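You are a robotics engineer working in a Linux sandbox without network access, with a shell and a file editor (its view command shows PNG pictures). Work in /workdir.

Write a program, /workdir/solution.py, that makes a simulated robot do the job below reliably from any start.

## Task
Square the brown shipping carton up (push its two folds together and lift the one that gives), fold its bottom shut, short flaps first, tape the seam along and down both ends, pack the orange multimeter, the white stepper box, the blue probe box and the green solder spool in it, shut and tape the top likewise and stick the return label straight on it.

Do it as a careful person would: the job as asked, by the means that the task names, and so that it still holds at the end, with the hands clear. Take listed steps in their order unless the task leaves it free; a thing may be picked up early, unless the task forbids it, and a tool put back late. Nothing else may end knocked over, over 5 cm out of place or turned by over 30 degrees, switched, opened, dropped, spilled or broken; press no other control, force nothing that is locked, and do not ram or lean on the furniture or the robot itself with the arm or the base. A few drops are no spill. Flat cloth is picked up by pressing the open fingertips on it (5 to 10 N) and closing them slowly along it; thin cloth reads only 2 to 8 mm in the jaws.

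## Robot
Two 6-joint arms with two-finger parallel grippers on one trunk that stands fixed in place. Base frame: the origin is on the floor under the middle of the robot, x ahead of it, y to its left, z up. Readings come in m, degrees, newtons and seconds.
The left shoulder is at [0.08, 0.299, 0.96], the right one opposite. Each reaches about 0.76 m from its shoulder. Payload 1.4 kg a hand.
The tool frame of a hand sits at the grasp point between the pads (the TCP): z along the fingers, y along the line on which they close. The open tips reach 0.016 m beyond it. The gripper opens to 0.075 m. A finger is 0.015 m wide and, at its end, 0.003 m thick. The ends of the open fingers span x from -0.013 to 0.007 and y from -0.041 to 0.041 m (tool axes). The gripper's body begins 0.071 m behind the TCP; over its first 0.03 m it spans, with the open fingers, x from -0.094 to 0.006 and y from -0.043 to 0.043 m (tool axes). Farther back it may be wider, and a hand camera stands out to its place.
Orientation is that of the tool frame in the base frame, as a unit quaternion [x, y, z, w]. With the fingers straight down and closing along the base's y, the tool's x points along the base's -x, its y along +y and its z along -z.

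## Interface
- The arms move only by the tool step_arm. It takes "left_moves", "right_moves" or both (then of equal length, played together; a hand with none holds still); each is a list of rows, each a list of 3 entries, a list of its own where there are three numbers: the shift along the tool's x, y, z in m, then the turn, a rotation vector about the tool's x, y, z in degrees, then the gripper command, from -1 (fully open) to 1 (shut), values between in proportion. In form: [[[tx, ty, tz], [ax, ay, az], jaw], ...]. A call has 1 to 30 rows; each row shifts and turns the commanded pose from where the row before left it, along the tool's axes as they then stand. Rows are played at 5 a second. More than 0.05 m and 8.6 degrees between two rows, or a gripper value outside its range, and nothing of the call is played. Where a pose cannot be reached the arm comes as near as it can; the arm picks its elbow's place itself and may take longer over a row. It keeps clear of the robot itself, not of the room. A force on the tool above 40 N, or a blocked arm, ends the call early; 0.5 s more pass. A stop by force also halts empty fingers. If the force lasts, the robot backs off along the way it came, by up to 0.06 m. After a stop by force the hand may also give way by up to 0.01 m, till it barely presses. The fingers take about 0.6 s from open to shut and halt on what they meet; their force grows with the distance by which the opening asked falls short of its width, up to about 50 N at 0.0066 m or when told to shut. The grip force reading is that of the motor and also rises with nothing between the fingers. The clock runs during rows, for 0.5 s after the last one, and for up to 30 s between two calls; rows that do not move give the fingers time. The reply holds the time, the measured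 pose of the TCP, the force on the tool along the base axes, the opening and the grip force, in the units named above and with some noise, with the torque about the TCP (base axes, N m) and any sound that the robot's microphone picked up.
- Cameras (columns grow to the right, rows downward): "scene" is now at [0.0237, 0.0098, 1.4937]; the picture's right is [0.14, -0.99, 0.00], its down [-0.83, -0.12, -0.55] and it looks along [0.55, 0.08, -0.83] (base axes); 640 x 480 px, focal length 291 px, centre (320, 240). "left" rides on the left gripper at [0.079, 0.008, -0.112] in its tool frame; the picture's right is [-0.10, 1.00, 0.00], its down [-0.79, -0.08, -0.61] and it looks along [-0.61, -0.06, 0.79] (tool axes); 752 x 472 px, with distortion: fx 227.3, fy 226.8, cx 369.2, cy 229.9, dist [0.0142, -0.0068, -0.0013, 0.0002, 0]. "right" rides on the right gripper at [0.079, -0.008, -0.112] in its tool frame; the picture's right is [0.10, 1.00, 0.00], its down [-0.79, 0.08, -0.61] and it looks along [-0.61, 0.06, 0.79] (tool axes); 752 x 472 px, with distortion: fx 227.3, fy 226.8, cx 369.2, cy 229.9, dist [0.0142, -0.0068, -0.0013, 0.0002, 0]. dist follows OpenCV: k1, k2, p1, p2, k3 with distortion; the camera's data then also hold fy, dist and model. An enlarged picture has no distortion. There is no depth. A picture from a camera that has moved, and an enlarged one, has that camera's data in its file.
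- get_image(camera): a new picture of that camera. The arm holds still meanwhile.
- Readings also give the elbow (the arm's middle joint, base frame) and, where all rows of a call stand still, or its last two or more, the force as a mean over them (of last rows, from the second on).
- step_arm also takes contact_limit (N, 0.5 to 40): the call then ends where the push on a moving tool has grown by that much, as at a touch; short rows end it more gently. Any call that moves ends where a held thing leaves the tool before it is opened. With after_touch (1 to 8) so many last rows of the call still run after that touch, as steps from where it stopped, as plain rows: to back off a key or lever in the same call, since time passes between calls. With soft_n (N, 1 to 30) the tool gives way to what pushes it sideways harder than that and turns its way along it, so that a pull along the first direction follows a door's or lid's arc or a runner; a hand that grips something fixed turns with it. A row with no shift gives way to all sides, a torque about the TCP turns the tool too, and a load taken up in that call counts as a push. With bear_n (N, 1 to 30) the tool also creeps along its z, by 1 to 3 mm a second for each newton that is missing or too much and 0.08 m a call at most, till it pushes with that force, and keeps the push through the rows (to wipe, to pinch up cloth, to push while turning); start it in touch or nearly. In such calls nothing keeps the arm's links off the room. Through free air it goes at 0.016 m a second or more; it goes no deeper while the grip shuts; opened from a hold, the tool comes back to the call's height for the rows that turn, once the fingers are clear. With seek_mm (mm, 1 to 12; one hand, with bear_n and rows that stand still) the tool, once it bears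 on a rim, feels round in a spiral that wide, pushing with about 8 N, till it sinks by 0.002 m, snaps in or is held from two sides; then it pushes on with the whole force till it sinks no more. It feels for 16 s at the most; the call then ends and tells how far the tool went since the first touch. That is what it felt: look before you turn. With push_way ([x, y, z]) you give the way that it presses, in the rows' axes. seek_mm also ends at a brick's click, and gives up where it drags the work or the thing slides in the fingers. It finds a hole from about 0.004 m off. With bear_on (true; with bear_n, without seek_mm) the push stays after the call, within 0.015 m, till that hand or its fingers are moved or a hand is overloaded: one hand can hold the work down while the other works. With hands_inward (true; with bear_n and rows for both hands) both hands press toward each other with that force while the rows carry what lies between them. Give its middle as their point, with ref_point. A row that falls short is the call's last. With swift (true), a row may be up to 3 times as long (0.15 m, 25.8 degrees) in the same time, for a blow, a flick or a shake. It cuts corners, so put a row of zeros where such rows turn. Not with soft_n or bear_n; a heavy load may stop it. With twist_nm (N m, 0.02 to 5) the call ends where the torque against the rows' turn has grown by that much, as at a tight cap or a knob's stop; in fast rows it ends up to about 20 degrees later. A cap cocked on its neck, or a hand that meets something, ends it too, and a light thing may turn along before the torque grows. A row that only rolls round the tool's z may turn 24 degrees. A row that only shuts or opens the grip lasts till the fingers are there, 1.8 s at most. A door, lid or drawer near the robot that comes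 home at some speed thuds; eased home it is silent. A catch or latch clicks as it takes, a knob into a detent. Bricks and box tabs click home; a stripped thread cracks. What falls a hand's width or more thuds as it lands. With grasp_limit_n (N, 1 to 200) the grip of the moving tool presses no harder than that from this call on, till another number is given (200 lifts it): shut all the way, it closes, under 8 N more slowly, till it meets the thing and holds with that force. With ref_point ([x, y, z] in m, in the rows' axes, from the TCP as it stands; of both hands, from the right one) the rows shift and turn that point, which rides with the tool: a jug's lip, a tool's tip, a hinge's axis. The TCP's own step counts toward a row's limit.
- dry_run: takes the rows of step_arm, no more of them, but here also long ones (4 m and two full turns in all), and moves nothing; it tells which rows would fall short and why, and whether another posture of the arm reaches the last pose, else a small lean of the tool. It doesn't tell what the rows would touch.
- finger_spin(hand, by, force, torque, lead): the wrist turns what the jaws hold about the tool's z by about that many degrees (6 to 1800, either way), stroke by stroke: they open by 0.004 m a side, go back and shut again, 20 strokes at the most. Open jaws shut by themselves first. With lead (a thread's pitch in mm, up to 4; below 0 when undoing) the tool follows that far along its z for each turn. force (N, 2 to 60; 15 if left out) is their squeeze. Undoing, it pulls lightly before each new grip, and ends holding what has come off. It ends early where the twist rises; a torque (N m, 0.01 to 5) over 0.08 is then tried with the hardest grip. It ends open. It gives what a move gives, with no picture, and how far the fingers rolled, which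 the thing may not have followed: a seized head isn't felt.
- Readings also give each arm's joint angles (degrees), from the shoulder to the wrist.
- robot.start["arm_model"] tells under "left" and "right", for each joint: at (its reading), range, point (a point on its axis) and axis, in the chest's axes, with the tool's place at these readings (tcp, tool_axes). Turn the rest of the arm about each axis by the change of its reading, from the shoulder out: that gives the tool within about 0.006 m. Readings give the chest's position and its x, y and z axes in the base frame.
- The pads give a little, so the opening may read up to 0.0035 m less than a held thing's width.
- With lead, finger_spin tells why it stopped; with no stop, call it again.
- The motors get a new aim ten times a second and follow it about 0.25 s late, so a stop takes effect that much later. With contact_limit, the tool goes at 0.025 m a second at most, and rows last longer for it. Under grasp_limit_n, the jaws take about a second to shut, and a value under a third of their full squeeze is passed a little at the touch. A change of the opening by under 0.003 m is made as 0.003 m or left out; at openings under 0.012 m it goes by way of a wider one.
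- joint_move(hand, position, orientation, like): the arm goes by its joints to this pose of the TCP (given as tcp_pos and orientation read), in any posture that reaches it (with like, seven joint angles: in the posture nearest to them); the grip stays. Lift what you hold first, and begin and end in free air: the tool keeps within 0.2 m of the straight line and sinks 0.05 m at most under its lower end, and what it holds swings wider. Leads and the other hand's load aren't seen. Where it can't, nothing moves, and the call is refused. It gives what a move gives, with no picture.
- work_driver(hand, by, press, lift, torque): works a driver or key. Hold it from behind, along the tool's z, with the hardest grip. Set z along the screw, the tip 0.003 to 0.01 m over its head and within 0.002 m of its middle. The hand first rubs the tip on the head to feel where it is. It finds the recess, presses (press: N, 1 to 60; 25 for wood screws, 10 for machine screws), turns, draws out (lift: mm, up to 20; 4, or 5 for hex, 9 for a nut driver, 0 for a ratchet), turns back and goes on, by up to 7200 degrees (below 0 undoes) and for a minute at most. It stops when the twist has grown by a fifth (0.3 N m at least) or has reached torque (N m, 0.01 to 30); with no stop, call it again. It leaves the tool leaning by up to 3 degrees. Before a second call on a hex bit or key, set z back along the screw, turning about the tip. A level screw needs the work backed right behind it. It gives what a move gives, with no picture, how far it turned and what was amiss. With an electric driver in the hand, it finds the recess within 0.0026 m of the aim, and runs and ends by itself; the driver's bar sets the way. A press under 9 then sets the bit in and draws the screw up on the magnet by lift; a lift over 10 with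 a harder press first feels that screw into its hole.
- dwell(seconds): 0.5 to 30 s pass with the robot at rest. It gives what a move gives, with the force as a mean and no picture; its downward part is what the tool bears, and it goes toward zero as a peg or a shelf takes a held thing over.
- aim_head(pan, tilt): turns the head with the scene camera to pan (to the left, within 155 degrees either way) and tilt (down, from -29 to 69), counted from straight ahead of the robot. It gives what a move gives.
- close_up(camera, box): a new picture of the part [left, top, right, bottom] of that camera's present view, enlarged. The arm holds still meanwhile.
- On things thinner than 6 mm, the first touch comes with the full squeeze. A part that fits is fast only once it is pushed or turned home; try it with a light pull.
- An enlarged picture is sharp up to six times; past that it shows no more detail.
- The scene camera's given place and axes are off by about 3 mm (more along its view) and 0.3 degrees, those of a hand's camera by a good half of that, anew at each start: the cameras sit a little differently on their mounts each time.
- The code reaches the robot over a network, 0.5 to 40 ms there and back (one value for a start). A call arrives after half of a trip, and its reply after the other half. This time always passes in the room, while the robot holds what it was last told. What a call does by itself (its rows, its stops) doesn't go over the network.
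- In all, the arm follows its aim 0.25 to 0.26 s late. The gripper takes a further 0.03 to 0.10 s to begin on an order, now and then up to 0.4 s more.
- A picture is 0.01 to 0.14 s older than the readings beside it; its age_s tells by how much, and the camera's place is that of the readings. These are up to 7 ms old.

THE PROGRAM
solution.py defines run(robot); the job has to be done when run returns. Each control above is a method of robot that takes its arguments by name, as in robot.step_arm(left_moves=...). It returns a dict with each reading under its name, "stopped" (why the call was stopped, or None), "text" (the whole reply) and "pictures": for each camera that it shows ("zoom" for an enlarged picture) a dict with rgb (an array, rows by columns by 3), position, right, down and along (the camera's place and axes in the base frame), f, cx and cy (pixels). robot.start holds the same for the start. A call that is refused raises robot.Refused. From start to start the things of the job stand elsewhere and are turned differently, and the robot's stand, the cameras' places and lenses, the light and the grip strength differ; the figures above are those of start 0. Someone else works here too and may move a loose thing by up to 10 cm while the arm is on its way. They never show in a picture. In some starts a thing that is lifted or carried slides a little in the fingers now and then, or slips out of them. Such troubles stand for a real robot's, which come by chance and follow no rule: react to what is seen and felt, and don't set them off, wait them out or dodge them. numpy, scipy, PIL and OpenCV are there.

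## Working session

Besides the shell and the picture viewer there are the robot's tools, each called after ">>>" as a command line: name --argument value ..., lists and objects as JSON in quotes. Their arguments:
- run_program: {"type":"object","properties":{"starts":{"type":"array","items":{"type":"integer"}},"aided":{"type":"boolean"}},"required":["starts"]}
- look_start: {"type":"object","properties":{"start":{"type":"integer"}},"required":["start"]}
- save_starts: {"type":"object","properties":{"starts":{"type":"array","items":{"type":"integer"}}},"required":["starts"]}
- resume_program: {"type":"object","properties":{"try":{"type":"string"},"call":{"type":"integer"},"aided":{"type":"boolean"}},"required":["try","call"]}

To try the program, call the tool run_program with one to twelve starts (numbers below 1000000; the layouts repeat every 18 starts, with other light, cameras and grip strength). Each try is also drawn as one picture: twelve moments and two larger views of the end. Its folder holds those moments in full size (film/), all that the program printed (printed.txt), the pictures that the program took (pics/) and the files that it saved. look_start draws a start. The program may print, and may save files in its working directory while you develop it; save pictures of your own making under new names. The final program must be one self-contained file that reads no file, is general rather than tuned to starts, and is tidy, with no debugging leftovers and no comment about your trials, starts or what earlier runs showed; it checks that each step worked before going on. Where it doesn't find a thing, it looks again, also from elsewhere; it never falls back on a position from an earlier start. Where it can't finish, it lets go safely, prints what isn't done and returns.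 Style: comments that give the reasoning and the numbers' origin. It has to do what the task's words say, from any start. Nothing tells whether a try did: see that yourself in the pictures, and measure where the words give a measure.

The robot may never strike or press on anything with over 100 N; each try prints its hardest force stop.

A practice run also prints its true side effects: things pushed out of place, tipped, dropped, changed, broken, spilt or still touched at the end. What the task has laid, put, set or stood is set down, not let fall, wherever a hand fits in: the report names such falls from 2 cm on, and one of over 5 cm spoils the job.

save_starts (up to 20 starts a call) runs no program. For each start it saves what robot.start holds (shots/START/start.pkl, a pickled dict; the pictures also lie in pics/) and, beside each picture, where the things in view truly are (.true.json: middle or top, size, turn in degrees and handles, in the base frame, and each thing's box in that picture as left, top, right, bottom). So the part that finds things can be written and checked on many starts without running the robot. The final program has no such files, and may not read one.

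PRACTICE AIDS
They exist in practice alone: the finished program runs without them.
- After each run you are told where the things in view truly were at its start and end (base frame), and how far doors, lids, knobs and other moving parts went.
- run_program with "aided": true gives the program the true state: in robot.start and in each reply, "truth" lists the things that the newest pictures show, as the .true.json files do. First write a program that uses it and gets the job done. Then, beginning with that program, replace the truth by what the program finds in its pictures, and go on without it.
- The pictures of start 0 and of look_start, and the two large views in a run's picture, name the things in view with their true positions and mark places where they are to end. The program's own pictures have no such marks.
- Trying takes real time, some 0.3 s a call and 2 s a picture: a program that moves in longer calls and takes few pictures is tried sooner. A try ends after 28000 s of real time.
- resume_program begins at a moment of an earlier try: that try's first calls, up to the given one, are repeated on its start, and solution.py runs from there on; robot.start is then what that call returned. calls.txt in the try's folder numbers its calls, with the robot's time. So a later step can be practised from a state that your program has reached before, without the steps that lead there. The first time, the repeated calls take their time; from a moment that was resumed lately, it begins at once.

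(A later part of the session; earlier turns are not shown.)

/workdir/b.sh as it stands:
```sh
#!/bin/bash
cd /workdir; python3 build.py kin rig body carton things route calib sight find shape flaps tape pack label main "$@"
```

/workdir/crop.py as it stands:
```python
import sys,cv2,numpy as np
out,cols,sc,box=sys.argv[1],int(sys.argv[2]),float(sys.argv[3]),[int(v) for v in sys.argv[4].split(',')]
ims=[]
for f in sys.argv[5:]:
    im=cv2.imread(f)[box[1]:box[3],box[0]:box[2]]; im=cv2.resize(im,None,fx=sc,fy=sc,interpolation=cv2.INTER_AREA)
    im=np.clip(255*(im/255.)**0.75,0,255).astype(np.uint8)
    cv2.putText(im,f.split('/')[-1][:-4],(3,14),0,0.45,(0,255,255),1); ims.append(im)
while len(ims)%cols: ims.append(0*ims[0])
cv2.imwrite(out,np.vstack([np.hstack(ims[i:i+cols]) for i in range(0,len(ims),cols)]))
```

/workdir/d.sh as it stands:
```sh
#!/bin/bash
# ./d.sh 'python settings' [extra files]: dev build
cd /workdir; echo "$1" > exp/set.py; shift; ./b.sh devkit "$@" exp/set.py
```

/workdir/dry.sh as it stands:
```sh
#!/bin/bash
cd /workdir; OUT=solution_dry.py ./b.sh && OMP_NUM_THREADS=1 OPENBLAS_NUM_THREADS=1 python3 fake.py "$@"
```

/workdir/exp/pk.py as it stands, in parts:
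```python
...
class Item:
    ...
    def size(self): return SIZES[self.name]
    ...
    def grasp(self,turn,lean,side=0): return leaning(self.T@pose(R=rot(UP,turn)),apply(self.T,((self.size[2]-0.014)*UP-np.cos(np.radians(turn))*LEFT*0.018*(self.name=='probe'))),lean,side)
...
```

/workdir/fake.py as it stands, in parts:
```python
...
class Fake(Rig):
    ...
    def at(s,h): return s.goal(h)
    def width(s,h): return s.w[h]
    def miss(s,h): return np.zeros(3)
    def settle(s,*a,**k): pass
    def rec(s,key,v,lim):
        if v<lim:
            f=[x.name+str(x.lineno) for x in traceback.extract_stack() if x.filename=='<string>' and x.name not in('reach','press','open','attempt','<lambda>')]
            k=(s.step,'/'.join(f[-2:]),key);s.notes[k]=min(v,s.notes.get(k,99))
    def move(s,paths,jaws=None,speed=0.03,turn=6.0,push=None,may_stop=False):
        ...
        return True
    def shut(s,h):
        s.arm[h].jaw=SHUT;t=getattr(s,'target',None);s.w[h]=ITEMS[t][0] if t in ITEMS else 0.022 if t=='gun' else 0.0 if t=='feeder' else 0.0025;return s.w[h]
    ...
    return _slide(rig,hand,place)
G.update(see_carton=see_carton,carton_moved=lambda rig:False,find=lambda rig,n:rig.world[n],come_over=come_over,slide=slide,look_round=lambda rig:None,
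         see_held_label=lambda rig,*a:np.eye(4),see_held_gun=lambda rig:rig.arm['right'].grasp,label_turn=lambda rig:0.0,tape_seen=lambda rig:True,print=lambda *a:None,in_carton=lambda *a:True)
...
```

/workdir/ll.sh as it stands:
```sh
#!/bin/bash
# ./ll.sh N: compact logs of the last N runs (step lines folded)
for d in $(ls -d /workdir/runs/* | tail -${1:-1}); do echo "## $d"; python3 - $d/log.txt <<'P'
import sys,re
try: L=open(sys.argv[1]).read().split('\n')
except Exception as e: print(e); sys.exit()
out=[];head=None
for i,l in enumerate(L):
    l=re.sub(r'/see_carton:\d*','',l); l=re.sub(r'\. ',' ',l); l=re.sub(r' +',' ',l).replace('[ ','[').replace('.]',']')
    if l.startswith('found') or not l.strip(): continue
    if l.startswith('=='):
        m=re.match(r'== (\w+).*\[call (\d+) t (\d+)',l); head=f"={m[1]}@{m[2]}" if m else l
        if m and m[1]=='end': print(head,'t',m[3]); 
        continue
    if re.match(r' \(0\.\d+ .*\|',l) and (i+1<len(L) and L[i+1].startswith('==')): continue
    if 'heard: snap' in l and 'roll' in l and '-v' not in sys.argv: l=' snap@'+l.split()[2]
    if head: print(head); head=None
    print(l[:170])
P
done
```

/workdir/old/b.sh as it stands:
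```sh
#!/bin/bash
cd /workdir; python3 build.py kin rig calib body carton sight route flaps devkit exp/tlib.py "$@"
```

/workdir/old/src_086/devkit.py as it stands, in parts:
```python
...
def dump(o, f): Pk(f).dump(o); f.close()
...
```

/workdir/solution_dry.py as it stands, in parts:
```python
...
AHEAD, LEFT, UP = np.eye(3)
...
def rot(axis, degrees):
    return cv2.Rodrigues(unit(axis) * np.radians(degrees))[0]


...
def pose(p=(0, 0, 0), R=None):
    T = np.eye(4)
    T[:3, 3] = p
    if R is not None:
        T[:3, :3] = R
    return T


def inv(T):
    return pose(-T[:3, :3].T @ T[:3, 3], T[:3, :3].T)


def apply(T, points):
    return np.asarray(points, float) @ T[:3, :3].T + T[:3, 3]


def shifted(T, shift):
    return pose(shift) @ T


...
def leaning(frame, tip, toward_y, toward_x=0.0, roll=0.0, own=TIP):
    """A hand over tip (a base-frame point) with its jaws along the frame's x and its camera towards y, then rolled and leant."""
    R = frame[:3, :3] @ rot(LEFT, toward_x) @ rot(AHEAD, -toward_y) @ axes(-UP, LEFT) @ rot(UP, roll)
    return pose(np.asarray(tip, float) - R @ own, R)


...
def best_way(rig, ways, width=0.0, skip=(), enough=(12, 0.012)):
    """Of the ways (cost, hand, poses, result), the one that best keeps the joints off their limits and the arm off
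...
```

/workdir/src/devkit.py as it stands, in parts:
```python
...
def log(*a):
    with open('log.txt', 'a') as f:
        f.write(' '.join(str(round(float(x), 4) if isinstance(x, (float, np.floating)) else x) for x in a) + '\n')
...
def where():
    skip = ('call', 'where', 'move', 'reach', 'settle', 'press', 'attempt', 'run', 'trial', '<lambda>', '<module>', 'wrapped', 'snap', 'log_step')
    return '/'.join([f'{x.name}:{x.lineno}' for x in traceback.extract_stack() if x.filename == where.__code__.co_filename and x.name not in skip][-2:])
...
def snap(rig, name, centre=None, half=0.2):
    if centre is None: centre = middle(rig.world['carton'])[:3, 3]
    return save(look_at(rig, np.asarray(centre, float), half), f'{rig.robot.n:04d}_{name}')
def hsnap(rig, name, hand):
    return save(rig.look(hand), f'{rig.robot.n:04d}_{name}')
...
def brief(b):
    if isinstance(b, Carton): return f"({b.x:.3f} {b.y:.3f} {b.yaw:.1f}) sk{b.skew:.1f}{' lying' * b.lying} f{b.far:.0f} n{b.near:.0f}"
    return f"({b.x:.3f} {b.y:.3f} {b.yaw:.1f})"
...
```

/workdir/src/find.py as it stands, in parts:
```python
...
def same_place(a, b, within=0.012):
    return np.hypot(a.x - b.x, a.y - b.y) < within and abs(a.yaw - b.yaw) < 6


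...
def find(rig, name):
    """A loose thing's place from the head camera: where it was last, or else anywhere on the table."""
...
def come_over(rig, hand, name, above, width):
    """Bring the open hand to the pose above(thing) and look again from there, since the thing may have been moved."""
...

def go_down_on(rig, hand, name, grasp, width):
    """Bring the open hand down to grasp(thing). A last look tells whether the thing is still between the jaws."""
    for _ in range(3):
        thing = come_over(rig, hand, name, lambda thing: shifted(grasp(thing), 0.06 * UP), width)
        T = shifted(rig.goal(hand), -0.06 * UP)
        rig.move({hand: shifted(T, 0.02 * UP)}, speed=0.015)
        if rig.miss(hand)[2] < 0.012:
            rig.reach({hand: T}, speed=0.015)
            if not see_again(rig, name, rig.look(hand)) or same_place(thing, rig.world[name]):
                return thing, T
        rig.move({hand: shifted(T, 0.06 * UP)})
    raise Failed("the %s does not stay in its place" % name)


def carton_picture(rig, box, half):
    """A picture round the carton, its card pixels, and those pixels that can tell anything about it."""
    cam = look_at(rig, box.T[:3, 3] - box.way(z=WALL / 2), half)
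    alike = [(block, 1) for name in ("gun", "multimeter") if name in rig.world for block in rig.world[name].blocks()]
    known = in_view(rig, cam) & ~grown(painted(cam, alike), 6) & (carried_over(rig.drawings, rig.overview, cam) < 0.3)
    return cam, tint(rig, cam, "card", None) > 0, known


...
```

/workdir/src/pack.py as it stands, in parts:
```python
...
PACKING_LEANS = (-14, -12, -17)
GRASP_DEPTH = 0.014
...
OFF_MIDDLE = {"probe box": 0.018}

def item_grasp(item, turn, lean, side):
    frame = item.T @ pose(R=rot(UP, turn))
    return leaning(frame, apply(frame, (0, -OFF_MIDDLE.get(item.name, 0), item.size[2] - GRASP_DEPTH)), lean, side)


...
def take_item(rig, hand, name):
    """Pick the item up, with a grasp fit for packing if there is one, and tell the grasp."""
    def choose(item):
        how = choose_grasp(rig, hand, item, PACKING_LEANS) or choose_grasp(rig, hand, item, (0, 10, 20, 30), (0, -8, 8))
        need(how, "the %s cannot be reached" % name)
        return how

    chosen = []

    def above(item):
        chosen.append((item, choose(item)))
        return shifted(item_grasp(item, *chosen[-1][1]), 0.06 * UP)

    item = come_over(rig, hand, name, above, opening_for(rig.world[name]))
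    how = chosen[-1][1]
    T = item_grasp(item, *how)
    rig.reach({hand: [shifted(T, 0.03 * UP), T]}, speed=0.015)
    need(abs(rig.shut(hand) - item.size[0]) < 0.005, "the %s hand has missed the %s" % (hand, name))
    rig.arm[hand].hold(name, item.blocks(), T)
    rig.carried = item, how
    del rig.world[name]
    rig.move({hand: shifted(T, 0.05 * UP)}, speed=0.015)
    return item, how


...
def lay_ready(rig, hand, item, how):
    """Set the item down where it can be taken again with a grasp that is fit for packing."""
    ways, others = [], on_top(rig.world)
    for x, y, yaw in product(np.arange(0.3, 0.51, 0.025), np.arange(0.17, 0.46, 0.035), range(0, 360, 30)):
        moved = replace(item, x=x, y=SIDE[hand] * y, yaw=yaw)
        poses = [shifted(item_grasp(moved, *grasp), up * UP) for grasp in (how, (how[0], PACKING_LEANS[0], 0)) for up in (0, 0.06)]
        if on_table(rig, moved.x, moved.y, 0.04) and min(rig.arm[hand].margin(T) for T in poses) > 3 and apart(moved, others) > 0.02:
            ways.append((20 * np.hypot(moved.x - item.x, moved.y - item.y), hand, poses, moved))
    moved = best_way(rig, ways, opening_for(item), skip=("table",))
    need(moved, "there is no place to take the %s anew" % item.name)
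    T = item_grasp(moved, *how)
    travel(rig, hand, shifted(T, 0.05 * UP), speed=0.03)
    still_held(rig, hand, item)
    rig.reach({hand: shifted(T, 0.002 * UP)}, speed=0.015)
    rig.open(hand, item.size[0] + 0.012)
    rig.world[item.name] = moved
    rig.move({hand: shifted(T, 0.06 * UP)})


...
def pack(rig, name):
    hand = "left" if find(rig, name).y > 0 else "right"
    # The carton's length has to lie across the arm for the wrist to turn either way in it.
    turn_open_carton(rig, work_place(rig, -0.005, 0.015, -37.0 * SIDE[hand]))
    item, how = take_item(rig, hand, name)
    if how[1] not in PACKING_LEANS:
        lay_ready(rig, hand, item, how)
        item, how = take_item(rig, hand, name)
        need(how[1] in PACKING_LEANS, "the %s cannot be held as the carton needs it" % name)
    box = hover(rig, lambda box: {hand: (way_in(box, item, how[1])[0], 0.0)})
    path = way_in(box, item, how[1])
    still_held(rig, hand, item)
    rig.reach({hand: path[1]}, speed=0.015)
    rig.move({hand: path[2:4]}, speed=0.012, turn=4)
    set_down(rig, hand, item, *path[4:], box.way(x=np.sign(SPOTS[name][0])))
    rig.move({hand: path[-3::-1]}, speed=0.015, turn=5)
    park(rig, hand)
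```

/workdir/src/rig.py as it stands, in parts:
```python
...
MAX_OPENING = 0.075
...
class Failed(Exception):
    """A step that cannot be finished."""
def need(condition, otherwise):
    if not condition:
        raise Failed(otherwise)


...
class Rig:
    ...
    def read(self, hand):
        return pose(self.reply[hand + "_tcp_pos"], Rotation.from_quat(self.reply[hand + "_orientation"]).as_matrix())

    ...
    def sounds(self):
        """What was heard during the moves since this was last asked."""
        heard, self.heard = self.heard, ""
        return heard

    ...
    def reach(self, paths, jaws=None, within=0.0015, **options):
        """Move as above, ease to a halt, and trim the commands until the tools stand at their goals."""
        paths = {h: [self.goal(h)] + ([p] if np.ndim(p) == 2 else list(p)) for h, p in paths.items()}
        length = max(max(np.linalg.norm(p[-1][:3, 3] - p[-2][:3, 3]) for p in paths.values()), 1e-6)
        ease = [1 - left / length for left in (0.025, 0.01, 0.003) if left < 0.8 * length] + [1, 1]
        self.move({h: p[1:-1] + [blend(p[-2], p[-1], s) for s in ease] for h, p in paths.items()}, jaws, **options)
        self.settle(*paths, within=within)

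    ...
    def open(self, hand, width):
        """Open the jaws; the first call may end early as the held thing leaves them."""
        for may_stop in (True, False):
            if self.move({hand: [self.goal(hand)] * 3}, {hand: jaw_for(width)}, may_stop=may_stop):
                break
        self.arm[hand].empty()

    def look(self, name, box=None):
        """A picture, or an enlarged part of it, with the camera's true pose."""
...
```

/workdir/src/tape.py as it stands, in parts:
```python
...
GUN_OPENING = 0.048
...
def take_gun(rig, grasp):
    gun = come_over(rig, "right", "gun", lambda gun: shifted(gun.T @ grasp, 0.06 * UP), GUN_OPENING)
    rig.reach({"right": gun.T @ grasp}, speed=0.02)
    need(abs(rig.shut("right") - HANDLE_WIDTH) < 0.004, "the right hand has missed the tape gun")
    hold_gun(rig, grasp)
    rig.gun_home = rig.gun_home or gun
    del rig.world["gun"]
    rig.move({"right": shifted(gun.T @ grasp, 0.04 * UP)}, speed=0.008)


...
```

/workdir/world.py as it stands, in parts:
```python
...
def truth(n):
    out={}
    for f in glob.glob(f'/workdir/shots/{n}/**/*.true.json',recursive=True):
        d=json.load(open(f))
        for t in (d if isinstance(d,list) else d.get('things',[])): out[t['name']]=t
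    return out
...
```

View /workdir/pics/m.png

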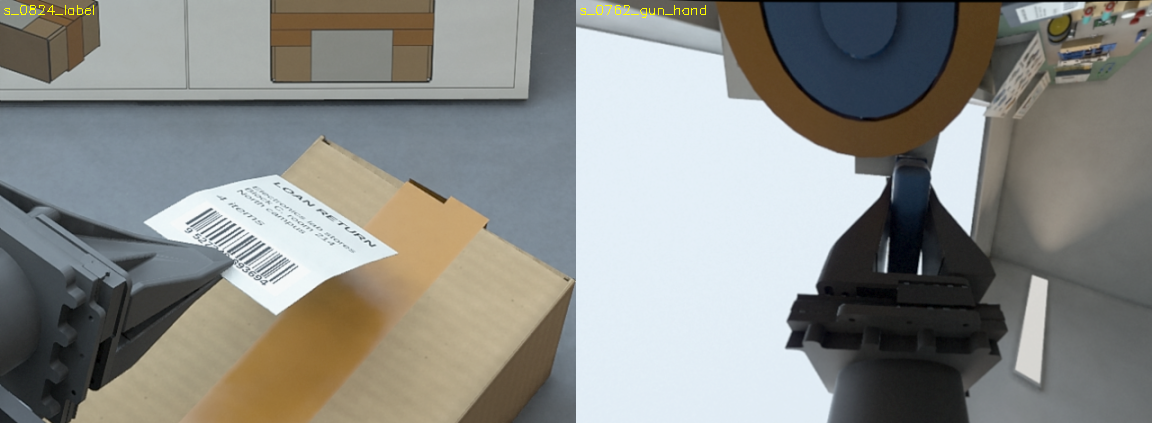

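```bash
cd /workdir && python3 - <<'E'
p='src/find.py'; s=open(p).read()
old=s[s.index("def go_down_on"):s.index("def carton_picture")]
new='''def go_down_on(rig, hand, name, choose, grasp, width):
    """Bring the open hand down to grasp(thing, how), where how is choose(thing). Gives the thing and how."""
    def above(thing):
        chosen.append(choose(thing))
        return shifted(grasp(thing, chosen[-1]), 0.06 * UP)

    chosen = []
    for _ in range(3):
        thing = come_over(rig, hand, name, above, width)
        T = grasp(thing, chosen[-1])
        # The thing may be moved even now, and the fingers may then land on it.
        rig.move({hand: [shifted(T, 0.03 * UP)] + [shifted(T, 0.004 * UP)] * 3}, speed=0.012)
        if rig.miss(hand)[2] < 0.008:
            rig.reach({hand: T})
            if not see_again(rig, name, rig.look(hand)) or same_place(thing, rig.world[name]):
                return thing, chosen[-1]
        rig.move({hand: shifted(T, 0.06 * UP)})
    raise Failed("the %s does not stay in its place" % name)


'''
s=s.replace(old,new); open(p,'w').write(s)

p='src/tape.py'; s=open(p).read()
s=s.replace('''    gun = come_over(rig, "right", "gun", lambda gun: shifted(gun.T @ grasp, 0.06 * UP), GUN_OPENING)
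    rig.reach({"right": gun.T @ grasp}, speed=0.02)
''','''    gun, _ = go_down_on(rig, "right", "gun", lambda gun: grasp, lambda gun, grasp: gun.T @ grasp, GUN_OPENING)
''')
open(p,'w').write(s)

p='src/pack.py'; s=open(p).read()
old=s[s.index("def item_grasp"):s.index("    need(abs(rig.shut(hand) - item.size[0])")]
new='''def item_grasp(item, how):
    turn, lean, side, off_middle = how
    frame = item.T @ pose(R=rot(UP, turn))
    return leaning(frame, apply(frame, (0, -off_middle, item.size[2] - GRASP_DEPTH)), lean, side)


def packing_grasps(item):
    turns = range(0, 360, item.turns or 20)
    return list(product(turns, PACKING_LEANS, (0,), (OFF_MIDDLE.get(item.name, 0),)))


def opening_for(item):
    return min(MAX_OPENING, item.size[0] + 0.02)


def take_item(rig, hand, name):
    """Pick the item up, with a grasp fit for packing if there is one, and tell the grasp."""
    def best_of(item, grasps):
        ways = [(0.1 * abs(how[1] - grasps[0][1]) + 0.5 * abs(how[2]) + 100 * abs(how[3]), hand, [shifted(item_grasp(item, how), up * UP) for up in (0, 0.05)], how)
                for how in grasps]
        return best_way(rig, ways, opening_for(item), skip=(name, "table"))

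    def choose(item):
        spare = 0.25 * item.size[1] * bool(item.turns)
        how = best_of(item, packing_grasps(item)) or best_of(item, list(product(range(0, 360, item.turns or 20), (0, 10, 20, 30), (0, -8, 8, -15, 15), {0, spare, -spare})))
        need(how, "the %s cannot be reached" % name)
        return how

    item, how = go_down_on(rig, hand, name, choose, item_grasp, opening_for(rig.world[name]))
    T = item_grasp(item, how)
'''
s=s.replace(old,new)
s=s.replace("poses = [shifted(item_grasp(moved, *grasp), up * UP) for grasp in (how, (how[0], PACKING_LEANS[0], 0)) for up in (0, 0.06)]",
 "poses = [shifted(item_grasp(moved, grasp), up * UP) for grasp in (how, packing_grasps(item)[0]) for up in (0, 0.06)]")
s=s.replace("T = item_grasp(moved, *how)","T = item_grasp(moved, how)")
s=s.replace("    if how[1] not in PACKING_LEANS:","    if how not in packing_grasps(item):").replace("need(how[1] in PACKING_LEANS,","need(how in packing_grasps(item),")
open(p,'w').write(s)

p='fake.py'; s=open(p).read()
s=s.replace("    def settle(s,*a,**k): pass\n","    def settle(s,*a,**k): pass\n    def sounds(s): return 'rip'\n    def look(s,*a): return None\n")
s=s.replace("look_round=lambda rig:None,","look_round=lambda rig:None,see_again=lambda *a:False,")
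open(p,'w').write(s)

p='src/devkit.py'; s=open(p).read()
s+='''
def in_hand(rig, hand, label):
    """log the true pose of the held thing in the tool frame, and keep pictures"""
    arm = rig.arm[hand]; T = rig.at(hand)
    snap(rig, 'held_' + label, T[:3, 3], 0.2 if label != 'gun' else 0.3)
    for k, t in rig.robot.truth.items():
        if t['n'] == rig.robot.n and arm.held in k and 'feeder' not in k:
            log('   held', label, rig.robot.n, (1000 * apply(inv(T), t['centre'])).round(0), 'yaw', t['yaw'], 'tilt', t.get('tilt'), 'w', rig.width(hand))
    hsnap(rig, 'heldhand_' + label, hand)
    pickle.dump(dict(T=T, grasp=arm.grasp, w=rig.width(hand), grey=rig.grey, box=rig.world['carton'].__dict__), open(f's_{rig.robot.n:04d}_{label}.pkl', 'wb'))
def watch_held():
    global see_held_gun, see_held_label, still_held, set_down, see_again
    g, l, st, sd, sa = see_held_gun, see_held_label, still_held, set_down, see_again
    def see_held_gun(rig):
        in_hand(rig, 'right', 'gun'); return g(rig)
    def see_held_label(rig, *a):
        in_hand(rig, 'left', 'label'); return l(rig, *a)
    def set_down(rig, hand, item, *a):
        in_hand(rig, hand, item.name.split()[0]); return sd(rig, hand, item, *a)
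    def see_again(rig, name, cam=None):
        before = rig.world[name]; ok = sa(rig, name, cam)
        if 'go_down_on' in where().split('/')[-1] and (not ok or not same_place(before, rig.world[name], 0.004)) or ok and np.hypot(before.x - rig.world[name].x, before.y - rig.world[name].y) > 0.015:
            log('   again', name, rig.robot.n, where().split('/')[-1], brief(before), brief(rig.world[name]) if ok else 'unseen')
        return ok
'''
open(p,'w').write(s)
E
./dry.sh 19 21 2>&1 | cut -c1-260
```

```text
19 edge 0.25 93s
  FAILED pack the multimeter: the multimeter sticks in the hand
21 edge 0.35 86s
  square the carton up: square_up1398:carton-leaflet=0
  FAILED pack the multimeter: the multimeter sticks in the hand
```

```bash
cd /workdir && sed -i 's/for grasp in (how, packing_grasps(item)\[0\])/for grasp in (how, how[:1] + packing_grasps(item)[0][1:])/' src/pack.py && sed -i "s/^    def shut(s,h):/    def open(s,h,w):\n        Rig.open(s,h,w);s.loose=True\n    def shut(s,h):\n        if any(x.name=='set_down' for x in traceback.extract_stack()): s.arm[h].jaw=SHUT;s.w[h]=0.0;return 0.0/" fake.py && (./dry.sh 19 21 32 33 > o0.txt 2>&1; cut -c1-260 o0.txt)
```

```text
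19 edge 0.25 153s
  pack the stepper box: take_item1907/go_down_on1182:l feeder=-0, take_item1907/go_down_on1184:l feeder=1
  fold the top's short flaps: shut_top_short_flaps2168/shut_short_flaps1642:l J4!=-7
21 edge 0.35 144s
  square the carton up: square_up1398:carton-leaflet=0
  fold the top's short flaps: shut_top_short_flaps2168/shut_short_flaps1642:l J4!=-2
32 edge 0.35 141s
  fold the top's short flaps: shut_top_short_flaps2168/shut_short_flaps1642:l J4!=-2
33 edge 0.35 142s
  fold the top's short flaps: shut_short_flaps1624/slide1308:carton-gun=3, shut_top_short_flaps2168/shut_short_flaps1630:carton-gun=3, shut_top_short_flaps2168/shut_short_flaps1642:l J4!=-2, shut_top_short_flaps2168/shut_short_flaps1647:carton-gun=3
  crease the top's long flaps: shut_long_flaps1652:carton-gun=3
```

```bash
cd /workdir && ./d.sh 'FROM, UNTIL, TRIES, VERBOSE = None, 17, 2, False; watch_held()'
```

```text
(no output)
```

>>> run_program --starts '[23,24,25,26]' --aided true

```text
start 23: the program ran to its end; ended at 283 s after 174 calls; force stops 2, the hardest at 40 N; side effects: none; picture: runs/115_start23/film.png
truly, at the start (base frame, m): brown shipping carton middle [0.34, 0.013, 0.742], turned -86.0 degrees; orange multimeter middle [0.475, 0.227, 0.755], turned -163.0 degrees; brown shipping carton inside top [0.301, 0.01, 0.818], turned -86.0 degrees; white stepper box middle [0.349, 0.25, 0.759], turned -44.0 degrees; blue probe box middle [0.374, 0.361, 0.752], turned 50.0 degrees; green solder spool middle [0.411, -0.458, 0.754], turned -84.0 degrees; return label middle [0.584, 0.27, 0.815], turned -96.0 degrees; brown shipping carton back wall middle [0.351, -0.137, 0.751], turned to 178.0 degrees (shut 90.0, open 0.0); brown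 shipping carton back bottom flap middle [0.267, -0.143, 0.751], turned to 0.0 degrees (shut 90.0, open 0.0); brown shipping carton back top flap middle [0.434, -0.131, 0.751], turned to 0.0 degrees (shut 90.0, open 0.0); brown shipping carton front bottom flap middle [0.256, 0.007, 0.742], turned to 0.0 degrees (shut 90.0, open 0.0); brown shipping carton left wall middle [0.338, 0.048, 0.748], turned to 2.0 degrees (shut 90.0, open 0.0); brown shipping carton left bottom flap middle [0.258, 0.042, 0.748], turned to 0.0 degrees (shut 90.0, open 0.0); brown shipping carton front top flap middle [0.424, 0.018, 0.742], turned to 0.0 degrees (shut 90.0, open 0.0); brown shipping carton left top flap middle [0.417, 0.053, 0.748], turned to 0.0 degrees (shut 90.0, open 0.0); white sleeve middle [0.349, 0.486, 0.762], turned 90.0 degrees
truly, at the end (base frame, m): brown shipping carton middle [0.436, 0.027, 0.742], turned -91.0 degrees; orange multimeter middle [0.475, 0.227, 0.755], turned -163.0 degrees; brown shipping carton inside top [0.396, 0.027, 0.818], turned -91.0 degrees; white stepper box middle [0.349, 0.25, 0.759], turned -44.0 degrees; blue probe box middle [0.374, 0.361, 0.752], turned 50.0 degrees; green solder spool middle [0.411, -0.458, 0.754], turned -84.0 degrees; return label middle [0.584, 0.27, 0.815], turned -96.0 degrees; white sleeve middle [0.349, 0.564, 0.762], turned 90.0 degrees; white sleeve middle [0.349, 0.538, 0.762], turned 90.0 degrees; white sleeve middle [0.349, 0.512, 0.762], turned 90.0 degrees; white sleeve middle [0.349, 0.486, 0.762], turned 90.0 degrees; red thumb nut middle [0.308, 0.634, 0.746], turned -90.0 degrees; ball castor middle [0.394, 0.525, 0.765], turned -90.0 degrees; digit tube middle [0.407, -0.619, 0.778],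 turned -82.0 degrees; red thumb nut middle [0.359, 0.634, 0.746], turned -90.0 degrees; red thumb nut middle [0.308, 0.69, 0.746], turned -90.0 degrees
truly, parts that move: brown shipping carton back wall turns from 90 (shut) to 0 (open) degrees: 178 at the start, 178 to 178 on the way, 178 at the end; brown shipping carton back bottom flap turns from 90 (shut) to 0 (open) degrees: 0 at the start, 0 to 0 on the way, 0 at the end; brown shipping carton back top flap turns from 90 (shut) to 0 (open) degrees: 0 at the start, 0 to 0 on the way, 0 at the end; brown shipping carton front bottom flap turns from 90 (shut) to 0 (open) degrees: 0 at the start, 0 to 0.1 on the way, 0.1 at the end; brown shipping carton left wall turns from 90 (shut) to 0 (open) degrees: 2 at the start, 2 to 2 on the way, 2 at the end; brown shipping carton left bottom flap turns from 90 (shut) to 0 (open) degrees: 0 at the start, 0 to 0 on the way, 0 at the end; brown shipping carton front top flap turns from 90 (shut) to 0 (open) degrees: 0 at the start, 0 to 0.1 on the way, 0.1 at the end; brown shipping carton left top flap turns from 90 (shut) to 0 (open) degrees: 0 at the start, 0 to 0 on the way, 0 at the end
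mishap: stopped in row 3 (left hand): the force on the tool passed its limit at 40 N (the readings are from after the stop); the commanded pose is now the measured one
mishap: stopped in row 3 (left hand): the force on the tool passed its limit at 40 N (the readings are from after the stop); the commanded pose is now the measured one

start 24: the program ran to its end; ended at 266 s after 179 calls; force stops 2, the hardest at 40 N; side effects: none; picture: runs/115_start24/film.png
truly, at the start (base frame, m): brown shipping carton middle [0.487, 0.075, 0.742], turned -90.0 degrees; orange multimeter middle [0.468, 0.266, 0.755], turned 180.0 degrees; brown shipping carton inside top [0.447, 0.075, 0.818], turned -90.0 degrees; white stepper box middle [0.345, 0.412, 0.759], turned -2.0 degrees; blue probe box middle [0.33, 0.307, 0.752], turned -10.0 degrees; green solder spool middle [0.534, -0.452, 0.754], turned 135.0 degrees; return label middle [0.597, 0.31, 0.815], turned -90.0 degrees; brown shipping carton left bottom flap middle [0.407, 0.11, 0.748], turned to 0.0 degrees (shut 90.0, open 0.0); brown shipping carton back bottom flap middle [0.403, -0.075, 0.751], turned to 0.0 degrees (shut 90.0, open 0.0); brown shipping carton front bottom flap middle [0.403, 0.075, 0.742], turned to 0.0 degrees (shut 90.0, open 0.0); brown shipping carton left wall middle [0.487, 0.11, 0.748], turned to 2.0 degrees (shut 90.0, open 0.0); brown shipping carton back wall middle [0.487, -0.075, 0.751], turned to 178.0 degrees (shut 90.0, open 0.0); brown shipping carton left top flap middle [0.567, 0.11, 0.748], turned to 0.0 degrees (shut 90.0, open 0.0); brown shipping carton front top flap middle [0.571, 0.075, 0.742], turned to 0.0 degrees (shut 90.0, open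 0.0); label feeder middle [0.623, 0.31, 0.777], turned -90.0 degrees; brown shipping carton back top flap middle [0.571, -0.075, 0.751], turned to 0.0 degrees (shut 90.0, open 0.0)
truly, at the end (base frame, m): brown shipping carton middle [0.455, 0.035, 0.742], turned -85.0 degrees; orange multimeter middle [0.468, 0.266, 0.755], turned 180.0 degrees; brown shipping carton inside top [0.415, 0.031, 0.818], turned -85.0 degrees; white stepper box middle [0.345, 0.412, 0.759], turned -2.0 degrees; blue probe box middle [0.33, 0.307, 0.752], turned -10.0 degrees; green solder spool middle [0.534, -0.452, 0.754], turned 135.0 degrees; return label middle [0.597, 0.31, 0.815], turned -90.0 degrees; white sleeve middle [0.399, 0.562, 0.762], turned 90.0 degrees; white sleeve middle [0.399, 0.588, 0.762], turned 90.0 degrees; white sleeve middle [0.399, 0.536, 0.762], turned 90.0 degrees; white sleeve middle [0.399, 0.614, 0.762], turned 90.0 degrees; digit tube middle [0.457, -0.569, 0.778], turned -82.0 degrees; red thumb nut middle [0.358, 0.684, 0.746], turned -90.0 degrees; ball castor middle [0.444, 0.575, 0.765], turned -90.0 degrees; digit tube middle [0.457, -0.615, 0.778], turned -104.0 degrees; digit tube middle [0.457, -0.661, 0.778], turned -65.0 degrees
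truly, parts that move: brown shipping carton left bottom flap turns from 90 (shut) to 0 (open) degrees: 0 at the start, 0 to 0 on the way, 0 at the end; brown shipping carton back bottom flap turns from 90 (shut) to 0 (open) degrees: 0 at the start, 0 to 0 on the way, 0 at the end; brown shipping carton front bottom flap turns from 90 (shut) to 0 (open) degrees: 0 at the start, 0 to 0.1 on the way, 0.1 at the end; brown shipping carton left wall turns from 90 (shut) to 0 (open) degrees: 2 at the start, 2 to 2 on the way, 2 at the end; brown shipping carton back wall turns from 90 (shut) to 0 (open) degrees: 178 at the start, 178 to 178 on the way, 178 at the end; brown shipping carton left top flap turns from 90 (shut) to 0 (open) degrees: 0 at the start, 0 to 0 on the way, 0 at the end; brown shipping carton front top flap turns from 90 (shut) to 0 (open) degrees: 0 at the start, 0 to 0 on the way, 0 at the end; brown shipping carton back top flap turns from 90 (shut) to 0 (open) degrees: 0 at the start, 0 to 0 on the way, 0 at the end
mishap: stopped in row 3 (left hand): the force on the tool passed its limit at 40 N (the readings are from after the stop); the commanded pose is now the measured one
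mishap: stopped in row 3 (left hand): the force on the tool passed its limit at 40 N (the readings are from after the stop); the commanded pose is now the measured one

start 25: the program ran to its end; ended at 1678 s after 895 calls; force stops 1, the hardest at 40 N; side effects: none; picture: runs/115_start25/film.png
truly, at the start (base frame, m): brown shipping carton middle [0.437, 0.075, 0.742], turned -90.0 degrees; orange multimeter middle [0.376, 0.244, 0.755], turned 78.0 degrees; brown shipping carton inside top [0.397, 0.075, 0.818], turned -90.0 degrees; white stepper box middle [0.372, 0.457, 0.759], turned 54.0 degrees; blue probe box middle [0.339, 0.369, 0.752], turned 60.0 degrees; green solder spool middle [0.449, -0.453, 0.754], turned -12.0 degrees; return label middle [0.547, 0.31, 0.815], turned -90.0 degrees; brown shipping carton back bottom flap middle [0.353, -0.075, 0.751], turned to 0.0 degrees (shut 90.0, open 0.0); white sleeve middle [0.349, 0.536, 0.762], turned 90.0 degrees; label feeder middle [0.573, 0.31, 0.777], turned -90.0 degrees; brown shipping carton front bottom flap middle [0.353, 0.075, 0.742], turned to 0.0 degrees (shut 90.0, open 0.0); brown shipping carton back wall middle [0.437, -0.075, 0.751], turned to 178.0 degrees (shut 90.0, open 0.0); brown shipping carton left bottom flap middle [0.357, 0.11, 0.748], turned to 0.0 degrees (shut 90.0, open 0.0); white sleeve middle [0.349, 0.562, 0.762], turned 90.0 degrees; brown shipping carton left wall middle [0.437, 0.11, 0.748], turned to 2.0 degrees (shut 90.0, open 0.0); ball castor middle [0.394, 0.575, 0.765], turned -90.0 degrees
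truly, at the end (base frame, m): brown shipping carton middle [0.49, 0.033, 0.787], turned -35.0 degrees; orange multimeter middle [0.444, 0.018, 0.762], turned 56.0 degrees; brown shipping carton inside top [0.446, -0.03, 0.748], turned -35.0 degrees; white stepper box middle [0.404, -0.022, 0.766], turned 57.0 degrees; blue probe box middle [0.529, -0.037, 0.759], turned -123.0 degrees; return label middle [0.514, -0.234, 0.74], turned -123.0 degrees; white sleeve middle [0.349, 0.562, 0.762], turned 90.0 degrees; white sleeve middle [0.349, 0.536, 0.762], turned 90.0 degrees; white sleeve middle [0.349, 0.588, 0.762], turned 90.0 degrees; white sleeve middle [0.349, 0.614, 0.762], turned 90.0 degrees; ball castor middle [0.394, 0.575, 0.765], turned -90.0 degrees; digit tube middle [0.407, -0.569, 0.778], turned -82.0 degrees; digit tube middle [0.407, -0.615, 0.778], turned -104.0 degrees; red thumb nut middle [0.308, 0.684, 0.746], turned -90.0 degrees; digit tube middle [0.407, -0.661, 0.778], turned -65.0 degrees; red thumb nut middle [0.359, 0.684, 0.746], turned -90.0 degrees
truly, parts that move: brown shipping carton back bottom flap turns from 90 (shut) to 0 (open) degrees: 0 at the start, -11.5 to 90.3 on the way, 90 at the end; brown shipping carton front bottom flap turns from 90 (shut) to 0 (open) degrees: 0 at the start, -8.4 to 90.3 on the way, 90 at the end; brown shipping carton back wall turns from 90 (shut) to 0 (open) degrees: 178 at the start, 45 to 178 on the way, 91.1 at the end; brown shipping carton left bottom flap turns from 90 (shut) to 0 (open) degrees: 0 at the start, 0 to 127 on the way, 89.7 at the end; brown shipping carton left wall turns from 90 (shut) to 0 (open) degrees: 2 at the start, 2 to 135 on the way, 88.9 at the end; brown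 shipping carton left top flap turns from 90 (shut) to 0 (open) degrees: 0 at the start, 0 to 114.7 on the way, 90 at the end; brown shipping carton front top flap turns from 90 (shut) to 0 (open) degrees: 0 at the start, -9.8 to 90.3 on the way, 90.3 at the end; brown shipping carton back top flap turns from 90 (shut) to 0 (open) degrees: 0 at the start, -7.3 to 90.3 on the way, 90.2 at the end
mishap: stopped in row 3 (right hand): the force on the tool passed its limit at 40 N (the readings are from after the stop); the commanded pose is now the measured one
mishap: the far flap has not gone down
mishap: a pose is out of the left arm's reach
mishap: a pose is out of the left arm's reach

start 26: the program ran to its end; ended at 306 s after 197 calls; force stops 2, the hardest at 40 N; side effects: none; picture: runs/115_start26/film.png
truly, at the start (base frame, m): brown shipping carton middle [0.397, 0.103, 0.742], turned -91.0 degrees; orange multimeter middle [0.434, 0.44, 0.755], turned 166.0 degrees; brown shipping carton inside top [0.357, 0.103, 0.818], turned -91.0 degrees; white stepper box middle [0.338, 0.399, 0.759], turned -118.0 degrees; blue probe box middle [0.316, 0.287, 0.752], turned 146.0 degrees; green solder spool middle [0.39, -0.402, 0.754], turned -159.0 degrees; return label middle [0.546, 0.382, 0.815], turned -109.0 degrees; digit tube middle [0.407, -0.519, 0.778], turned -82.0 degrees; digit tube middle [0.459, -0.519, 0.778], turned -95.0 degrees; digit tube middle [0.407, -0.565, 0.778], turned -104.0 degrees; blue tape gun middle [0.452, -0.249, 0.769], turned -5.0 degrees; white sleeve middle [0.349, 0.586, 0.762], turned 90.0 degrees; white sleeve middle [0.349, 0.612, 0.762], turned 90.0 degrees; white sleeve middle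 [0.349, 0.638, 0.762], turned 90.0 degrees; digit tube middle [0.459, -0.565, 0.778], turned -78.0 degrees; tube rack middle [0.433, -0.565, 0.748], turned -90.0 degrees
truly, at the end (base frame, m): brown shipping carton middle [0.416, 0.124, 0.742], turned -87.0 degrees; orange multimeter middle [0.434, 0.44, 0.755], turned 166.0 degrees; brown shipping carton inside top [0.376, 0.122, 0.818], turned -87.0 degrees; white stepper box middle [0.338, 0.399, 0.759], turned -118.0 degrees; blue probe box middle [0.316, 0.287, 0.752], turned 146.0 degrees; green solder spool middle [0.39, -0.402, 0.754], turned -159.0 degrees; return label middle [0.546, 0.382, 0.815], turned -109.0 degrees; white sleeve middle [0.349, 0.586, 0.762], turned 90.0 degrees; white sleeve middle [0.349, 0.612, 0.762], turned 90.0 degrees; digit tube middle [0.407, -0.565, 0.778], turned -104.0 degrees; white sleeve middle [0.349, 0.638, 0.762], turned 90.0 degrees; digit tube middle [0.407, -0.519, 0.778], turned -82.0 degrees; digit tube middle [0.407, -0.611, 0.778], turned -65.0 degrees; white sleeve middle [0.349, 0.664, 0.762], turned 90.0 degrees; ball castor middle [0.394, 0.625, 0.765], turned -90.0 degrees; digit tube middle [0.459, -0.565, 0.778], turned -78.0 degrees
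truly, parts that move: brown shipping carton left bottom flap turns from 90 (shut) to 0 (open) degrees: 0 at the start, 0 to 0.2 on the way, 0.2 at the end; brown shipping carton left wall turns from 90 (shut) to 0 (open) degrees: 2 at the start, 2 to 46.9 on the way, 12.6 at the end; brown shipping carton left top flap turns from 90 (shut) to 0 (open) degrees: 0 at the start, 0 to 0 on the way, 0 at the end; brown shipping carton front top flap turns from 90 (shut) to 0 (open) degrees: 0 at the start, 0 to 0.5 on the way, 0.5 at the end; brown shipping carton front bottom flap turns from 90 (shut) to 0 (open) degrees: 0 at the start, 0 to 0.1 on the way, 0.1 at the end; brown shipping carton back top flap turns from 90 (shut) to 0 (open) degrees: 0 at the start, 0 to 0 on the way, -0 at the end; brown shipping carton back wall turns from 90 (shut) to 0 (open) degrees: 178 at the start, 133.1 to 178 on the way, 167.4 at the end; brown shipping carton back bottom flap turns from 90 (shut) to 0 (open) degrees: 0 at the start, 0 to 0.1 on the way, 0.1 at the end
mishap: stopped in row 3 (left hand): the force on the tool passed its limit at 40 N (the readings are from after the stop); the commanded pose is now the measured one
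mishap: the carton has not opened
```

```bash
cd /workdir && ./ll.sh 4
```

```text
## /workdir/runs/115_start23
=1@113
 STOPPED call 140 square_up:1421 stopped in row 3 (left hand): the force on the tool passed its limit at 40 N (the readings are from after the 
 >> mishap: stopped in row 3 (left hand): the force on the tool passed its limit at 40 N (the readings are from after the stop); the commanded pose is now the measured on
 at mishap [140] l: p[0.42 0.144 0.759] miss[0 0 0] F[-0 -0 -1] w0.0 r: p[0.415 -0.25 0.759] miss[0 0 0] F[-2 -0 3] w0.0127
 [0.436, 0.027, 0.742] y-91 t0 LW=2 
 STOPPED call 165 square_up:1421 stopped in row 3 (left hand): the force on the tool passed its limit at 40 N (the readings are from after the 
 >> mishap: stopped in row 3 (left hand): the force on the tool passed its limit at 40 N (the readings are from after the stop); the commanded pose is now the measured on
 at mishap [165] l: p[0.42 0.148 0.757] miss[0 0 0] F[-1 -1 0] w0.0 r: p[0.413 -0.251 0.759] miss[0 0 0] F[-2 -0 2] w0.0127
 [0.436, 0.027, 0.742] y-91 t0 LW=2 
FAILED: stopped in row 3 (left hand): the force on the tool passed its limit at 40 N (the readings are from after the stop); the commanded pose is now the measured one
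## /workdir/runs/115_start24
=1@115
 STOPPED call 145 square_up:1421 stopped in row 3 (left hand): the force on the tool passed its limit at 40 N (the readings are from after the 
 >> mishap: stopped in row 3 (left hand): the force on the tool passed its limit at 40 N (the readings are from after the stop); the commanded pose is now the measured on
 at mishap [145] l: p[0.423 0.159 0.756] miss[0 0 0] F[-0 -0 1] w0.0 r: p[0.443 -0.244 0.758] miss[0 0 0] F[-0 1 -1] w0.013
 [0.455, 0.037, 0.742] y-85 t0 LW=2 
 STOPPED call 170 square_up:1421 stopped in row 3 (left hand): the force on the tool passed its limit at 40 N (the readings are from after the 
 >> mishap: stopped in row 3 (left hand): the force on the tool passed its limit at 40 N (the readings are from after the stop); the commanded pose is now the measured on
 at mishap [170] l: p[0.426 0.155 0.754] miss[0 0 0] F[-1 -2 1] w0.0 r: p[0.444 -0.246 0.759] miss[0 0 0] F[0 0 -1] w0.013
 [0.455, 0.035, 0.742] y-85 t0 LW=2 
FAILED: stopped in row 3 (left hand): the force on the tool passed its limit at 40 N (the readings are from after the stop); the commanded pose is now the measured one
## /workdir/runs/115_start25
=1@113
 STOPPED call 141 square_up:1421 stopped in row 3 (right hand): the force on the tool passed its limit at 40 N (the readings are from after the
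 >> mishap: stopped in row 3 (right hand): the force on the tool passed its limit at 40 N (the readings are from after the stop); the commanded pose is now the measured o
 at mishap [141] l: p[0.451 0.167 0.756] miss[0 0 0] F[2 -1 0] w0.0 r: p[0.412 -0.226 0.759] miss[0 0 0] F[-2 -2 4] w0.0128
 [0.445, 0.046, 0.742] y-94 t0 LW=2 
=3@208
 held gun 223 [-69 20 -1] yaw 51.0 tilt 1 w 0.0218
=5@285
 >> mishap: the far flap has not gone down
 at mishap [308] l: p[0.466 0.065 0.884] miss[25.1 27.2 -23.4] F[4 4 8] w0.0638 r: p[0.389 -0.113 0.959] miss[-10.3 -22.5 1 ] F[-4 -3 0] w0.0024
 [0.386, -0.118, 0.862] y-37 t90 BB=32 fB=5 LB=82 LW=88 BT=-4 RB=88 
 see 322 shut_long_flaps:1652 (0.444 -0.030 54.7) sk-2.8 f33 n-2 -> (0.440 -0.054 53.7) sk-2.8 f28 n4 | [0.393, -0.115, 0.861] y-37 t90 
=6@370
 held gun 394 [46 -16 4] yaw 151.0 tilt 89 w 0.0218
 snap@draw_strip:1847/roll:1813
 held gun 430 [42 -20 10] yaw 39.0 tilt 1 w 0.0218
=9@497
 held multimeter 549 [-8 3 23] yaw -36.0 tilt 20 w 0.0554
=10@562
 held stepper 583 [-1 5 21] yaw -35.0 tilt 1 w 0.0517
=11@596
 held probe 620 [26 -4 24] yaw 145.0 tilt 21 w 0.0389
=12@632
 held spool 673 [-2 -0 15] yaw 85.0 tilt 3 w 0.0506
=15@810
 held gun 839 [47 -17 4] yaw 157.0 tilt 89 w 0.0218
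 NOTE 865 draw_strip:1842/roll:1813 heard: rip, snap, rip
 snap@draw_strip:1847/roll:1813
 held gun 875 [43 -20 10] yaw 39.0 tilt 1 w 0.0218
=16@883
 >> mishap: a pose is out of the left arm's reach
 at mishap [889] l: p[0.24 0.56 1.062] miss[0.4 -0.4 2 ] F[3 3 1] w0.0 r: p[0.243 -0.557 1.067] miss[4.4 0.7 4.6] F[2 0 -5] w0.0477
 [0.49, 0.033, 0.787] y-35 t90 
 >> mishap: a pose is out of the left arm's reach
 at mishap [894] l: p[0.24 0.56 1.062] miss[0.4 -0.4 2 ] F[3 3 1] w0.0 r: p[0.243 -0.557 1.067] miss[4.4 0.7 4.6] F[2 0 -5] w0.0477
 [0.49, 0.033, 0.787] y-35 t90 
FAILED: a pose is out of the left arm's reach
## /workdir/runs/115_start26
=1@112
 STOPPED call 140 square_up:1421 stopped in row 3 (left hand): the force on the tool passed its limit at 40 N (the readings are from after the 
 >> mishap: stopped in row 3 (left hand): the force on the tool passed its limit at 40 N (the readings are from after the stop); the commanded pose is now the measured on
 at mishap [140] l: p[0.415 0.227 0.757] miss[0 0 0] F[-1 0 1] w0.0 r: p[0.416 -0.17 0.758] miss[0 0 0] F[-2 -2 2] w0.013
 [0.423, 0.101, 0.742] y-89 t0 LW=2 
 STOPPED call 181 square_up:1426 stopped in row 4 (right hand): the force on the tool passed its limit at 40 N (the readings are from after the
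 >> mishap: the carton has not opened
 at mishap [188] l: p[0.416 0.228 0.755] miss[-1.4 2.3 -1 ] F[2 11 8] w0.0 r: p[0.433 -0.121 0.858] miss[17.9 17.7 31.6] F[-0 -8 -2] w0.0126
 [0.428, 0.106, 0.742] y-86 t0 LW=45 
FAILED: the carton has not opened
```

```bash
cd /workdir/runs/115_start25 && python3 /workdir/crop.py /workdir/pics/m.png 4 0.55 0,0,640,470 s_0309_mishap.png s_0310_mishap_left.png s_*heldhand_multimeter.png s_*heldhand_stepper.png s_*heldhand_probe.png s_*heldhand_spool.png s_*step12.png s_0890_mishap.png 2>&1 | tail -1; ls s_*mishap*.png | tr '\n' ' '
```

```text
s_0142_mishap.png s_0143_mishap_left.png s_0144_mishap_right.png s_0309_mishap.png s_0310_mishap_left.png s_0311_mishap_right.png s_0890_mishap.png s_0895_mishap.png 
```

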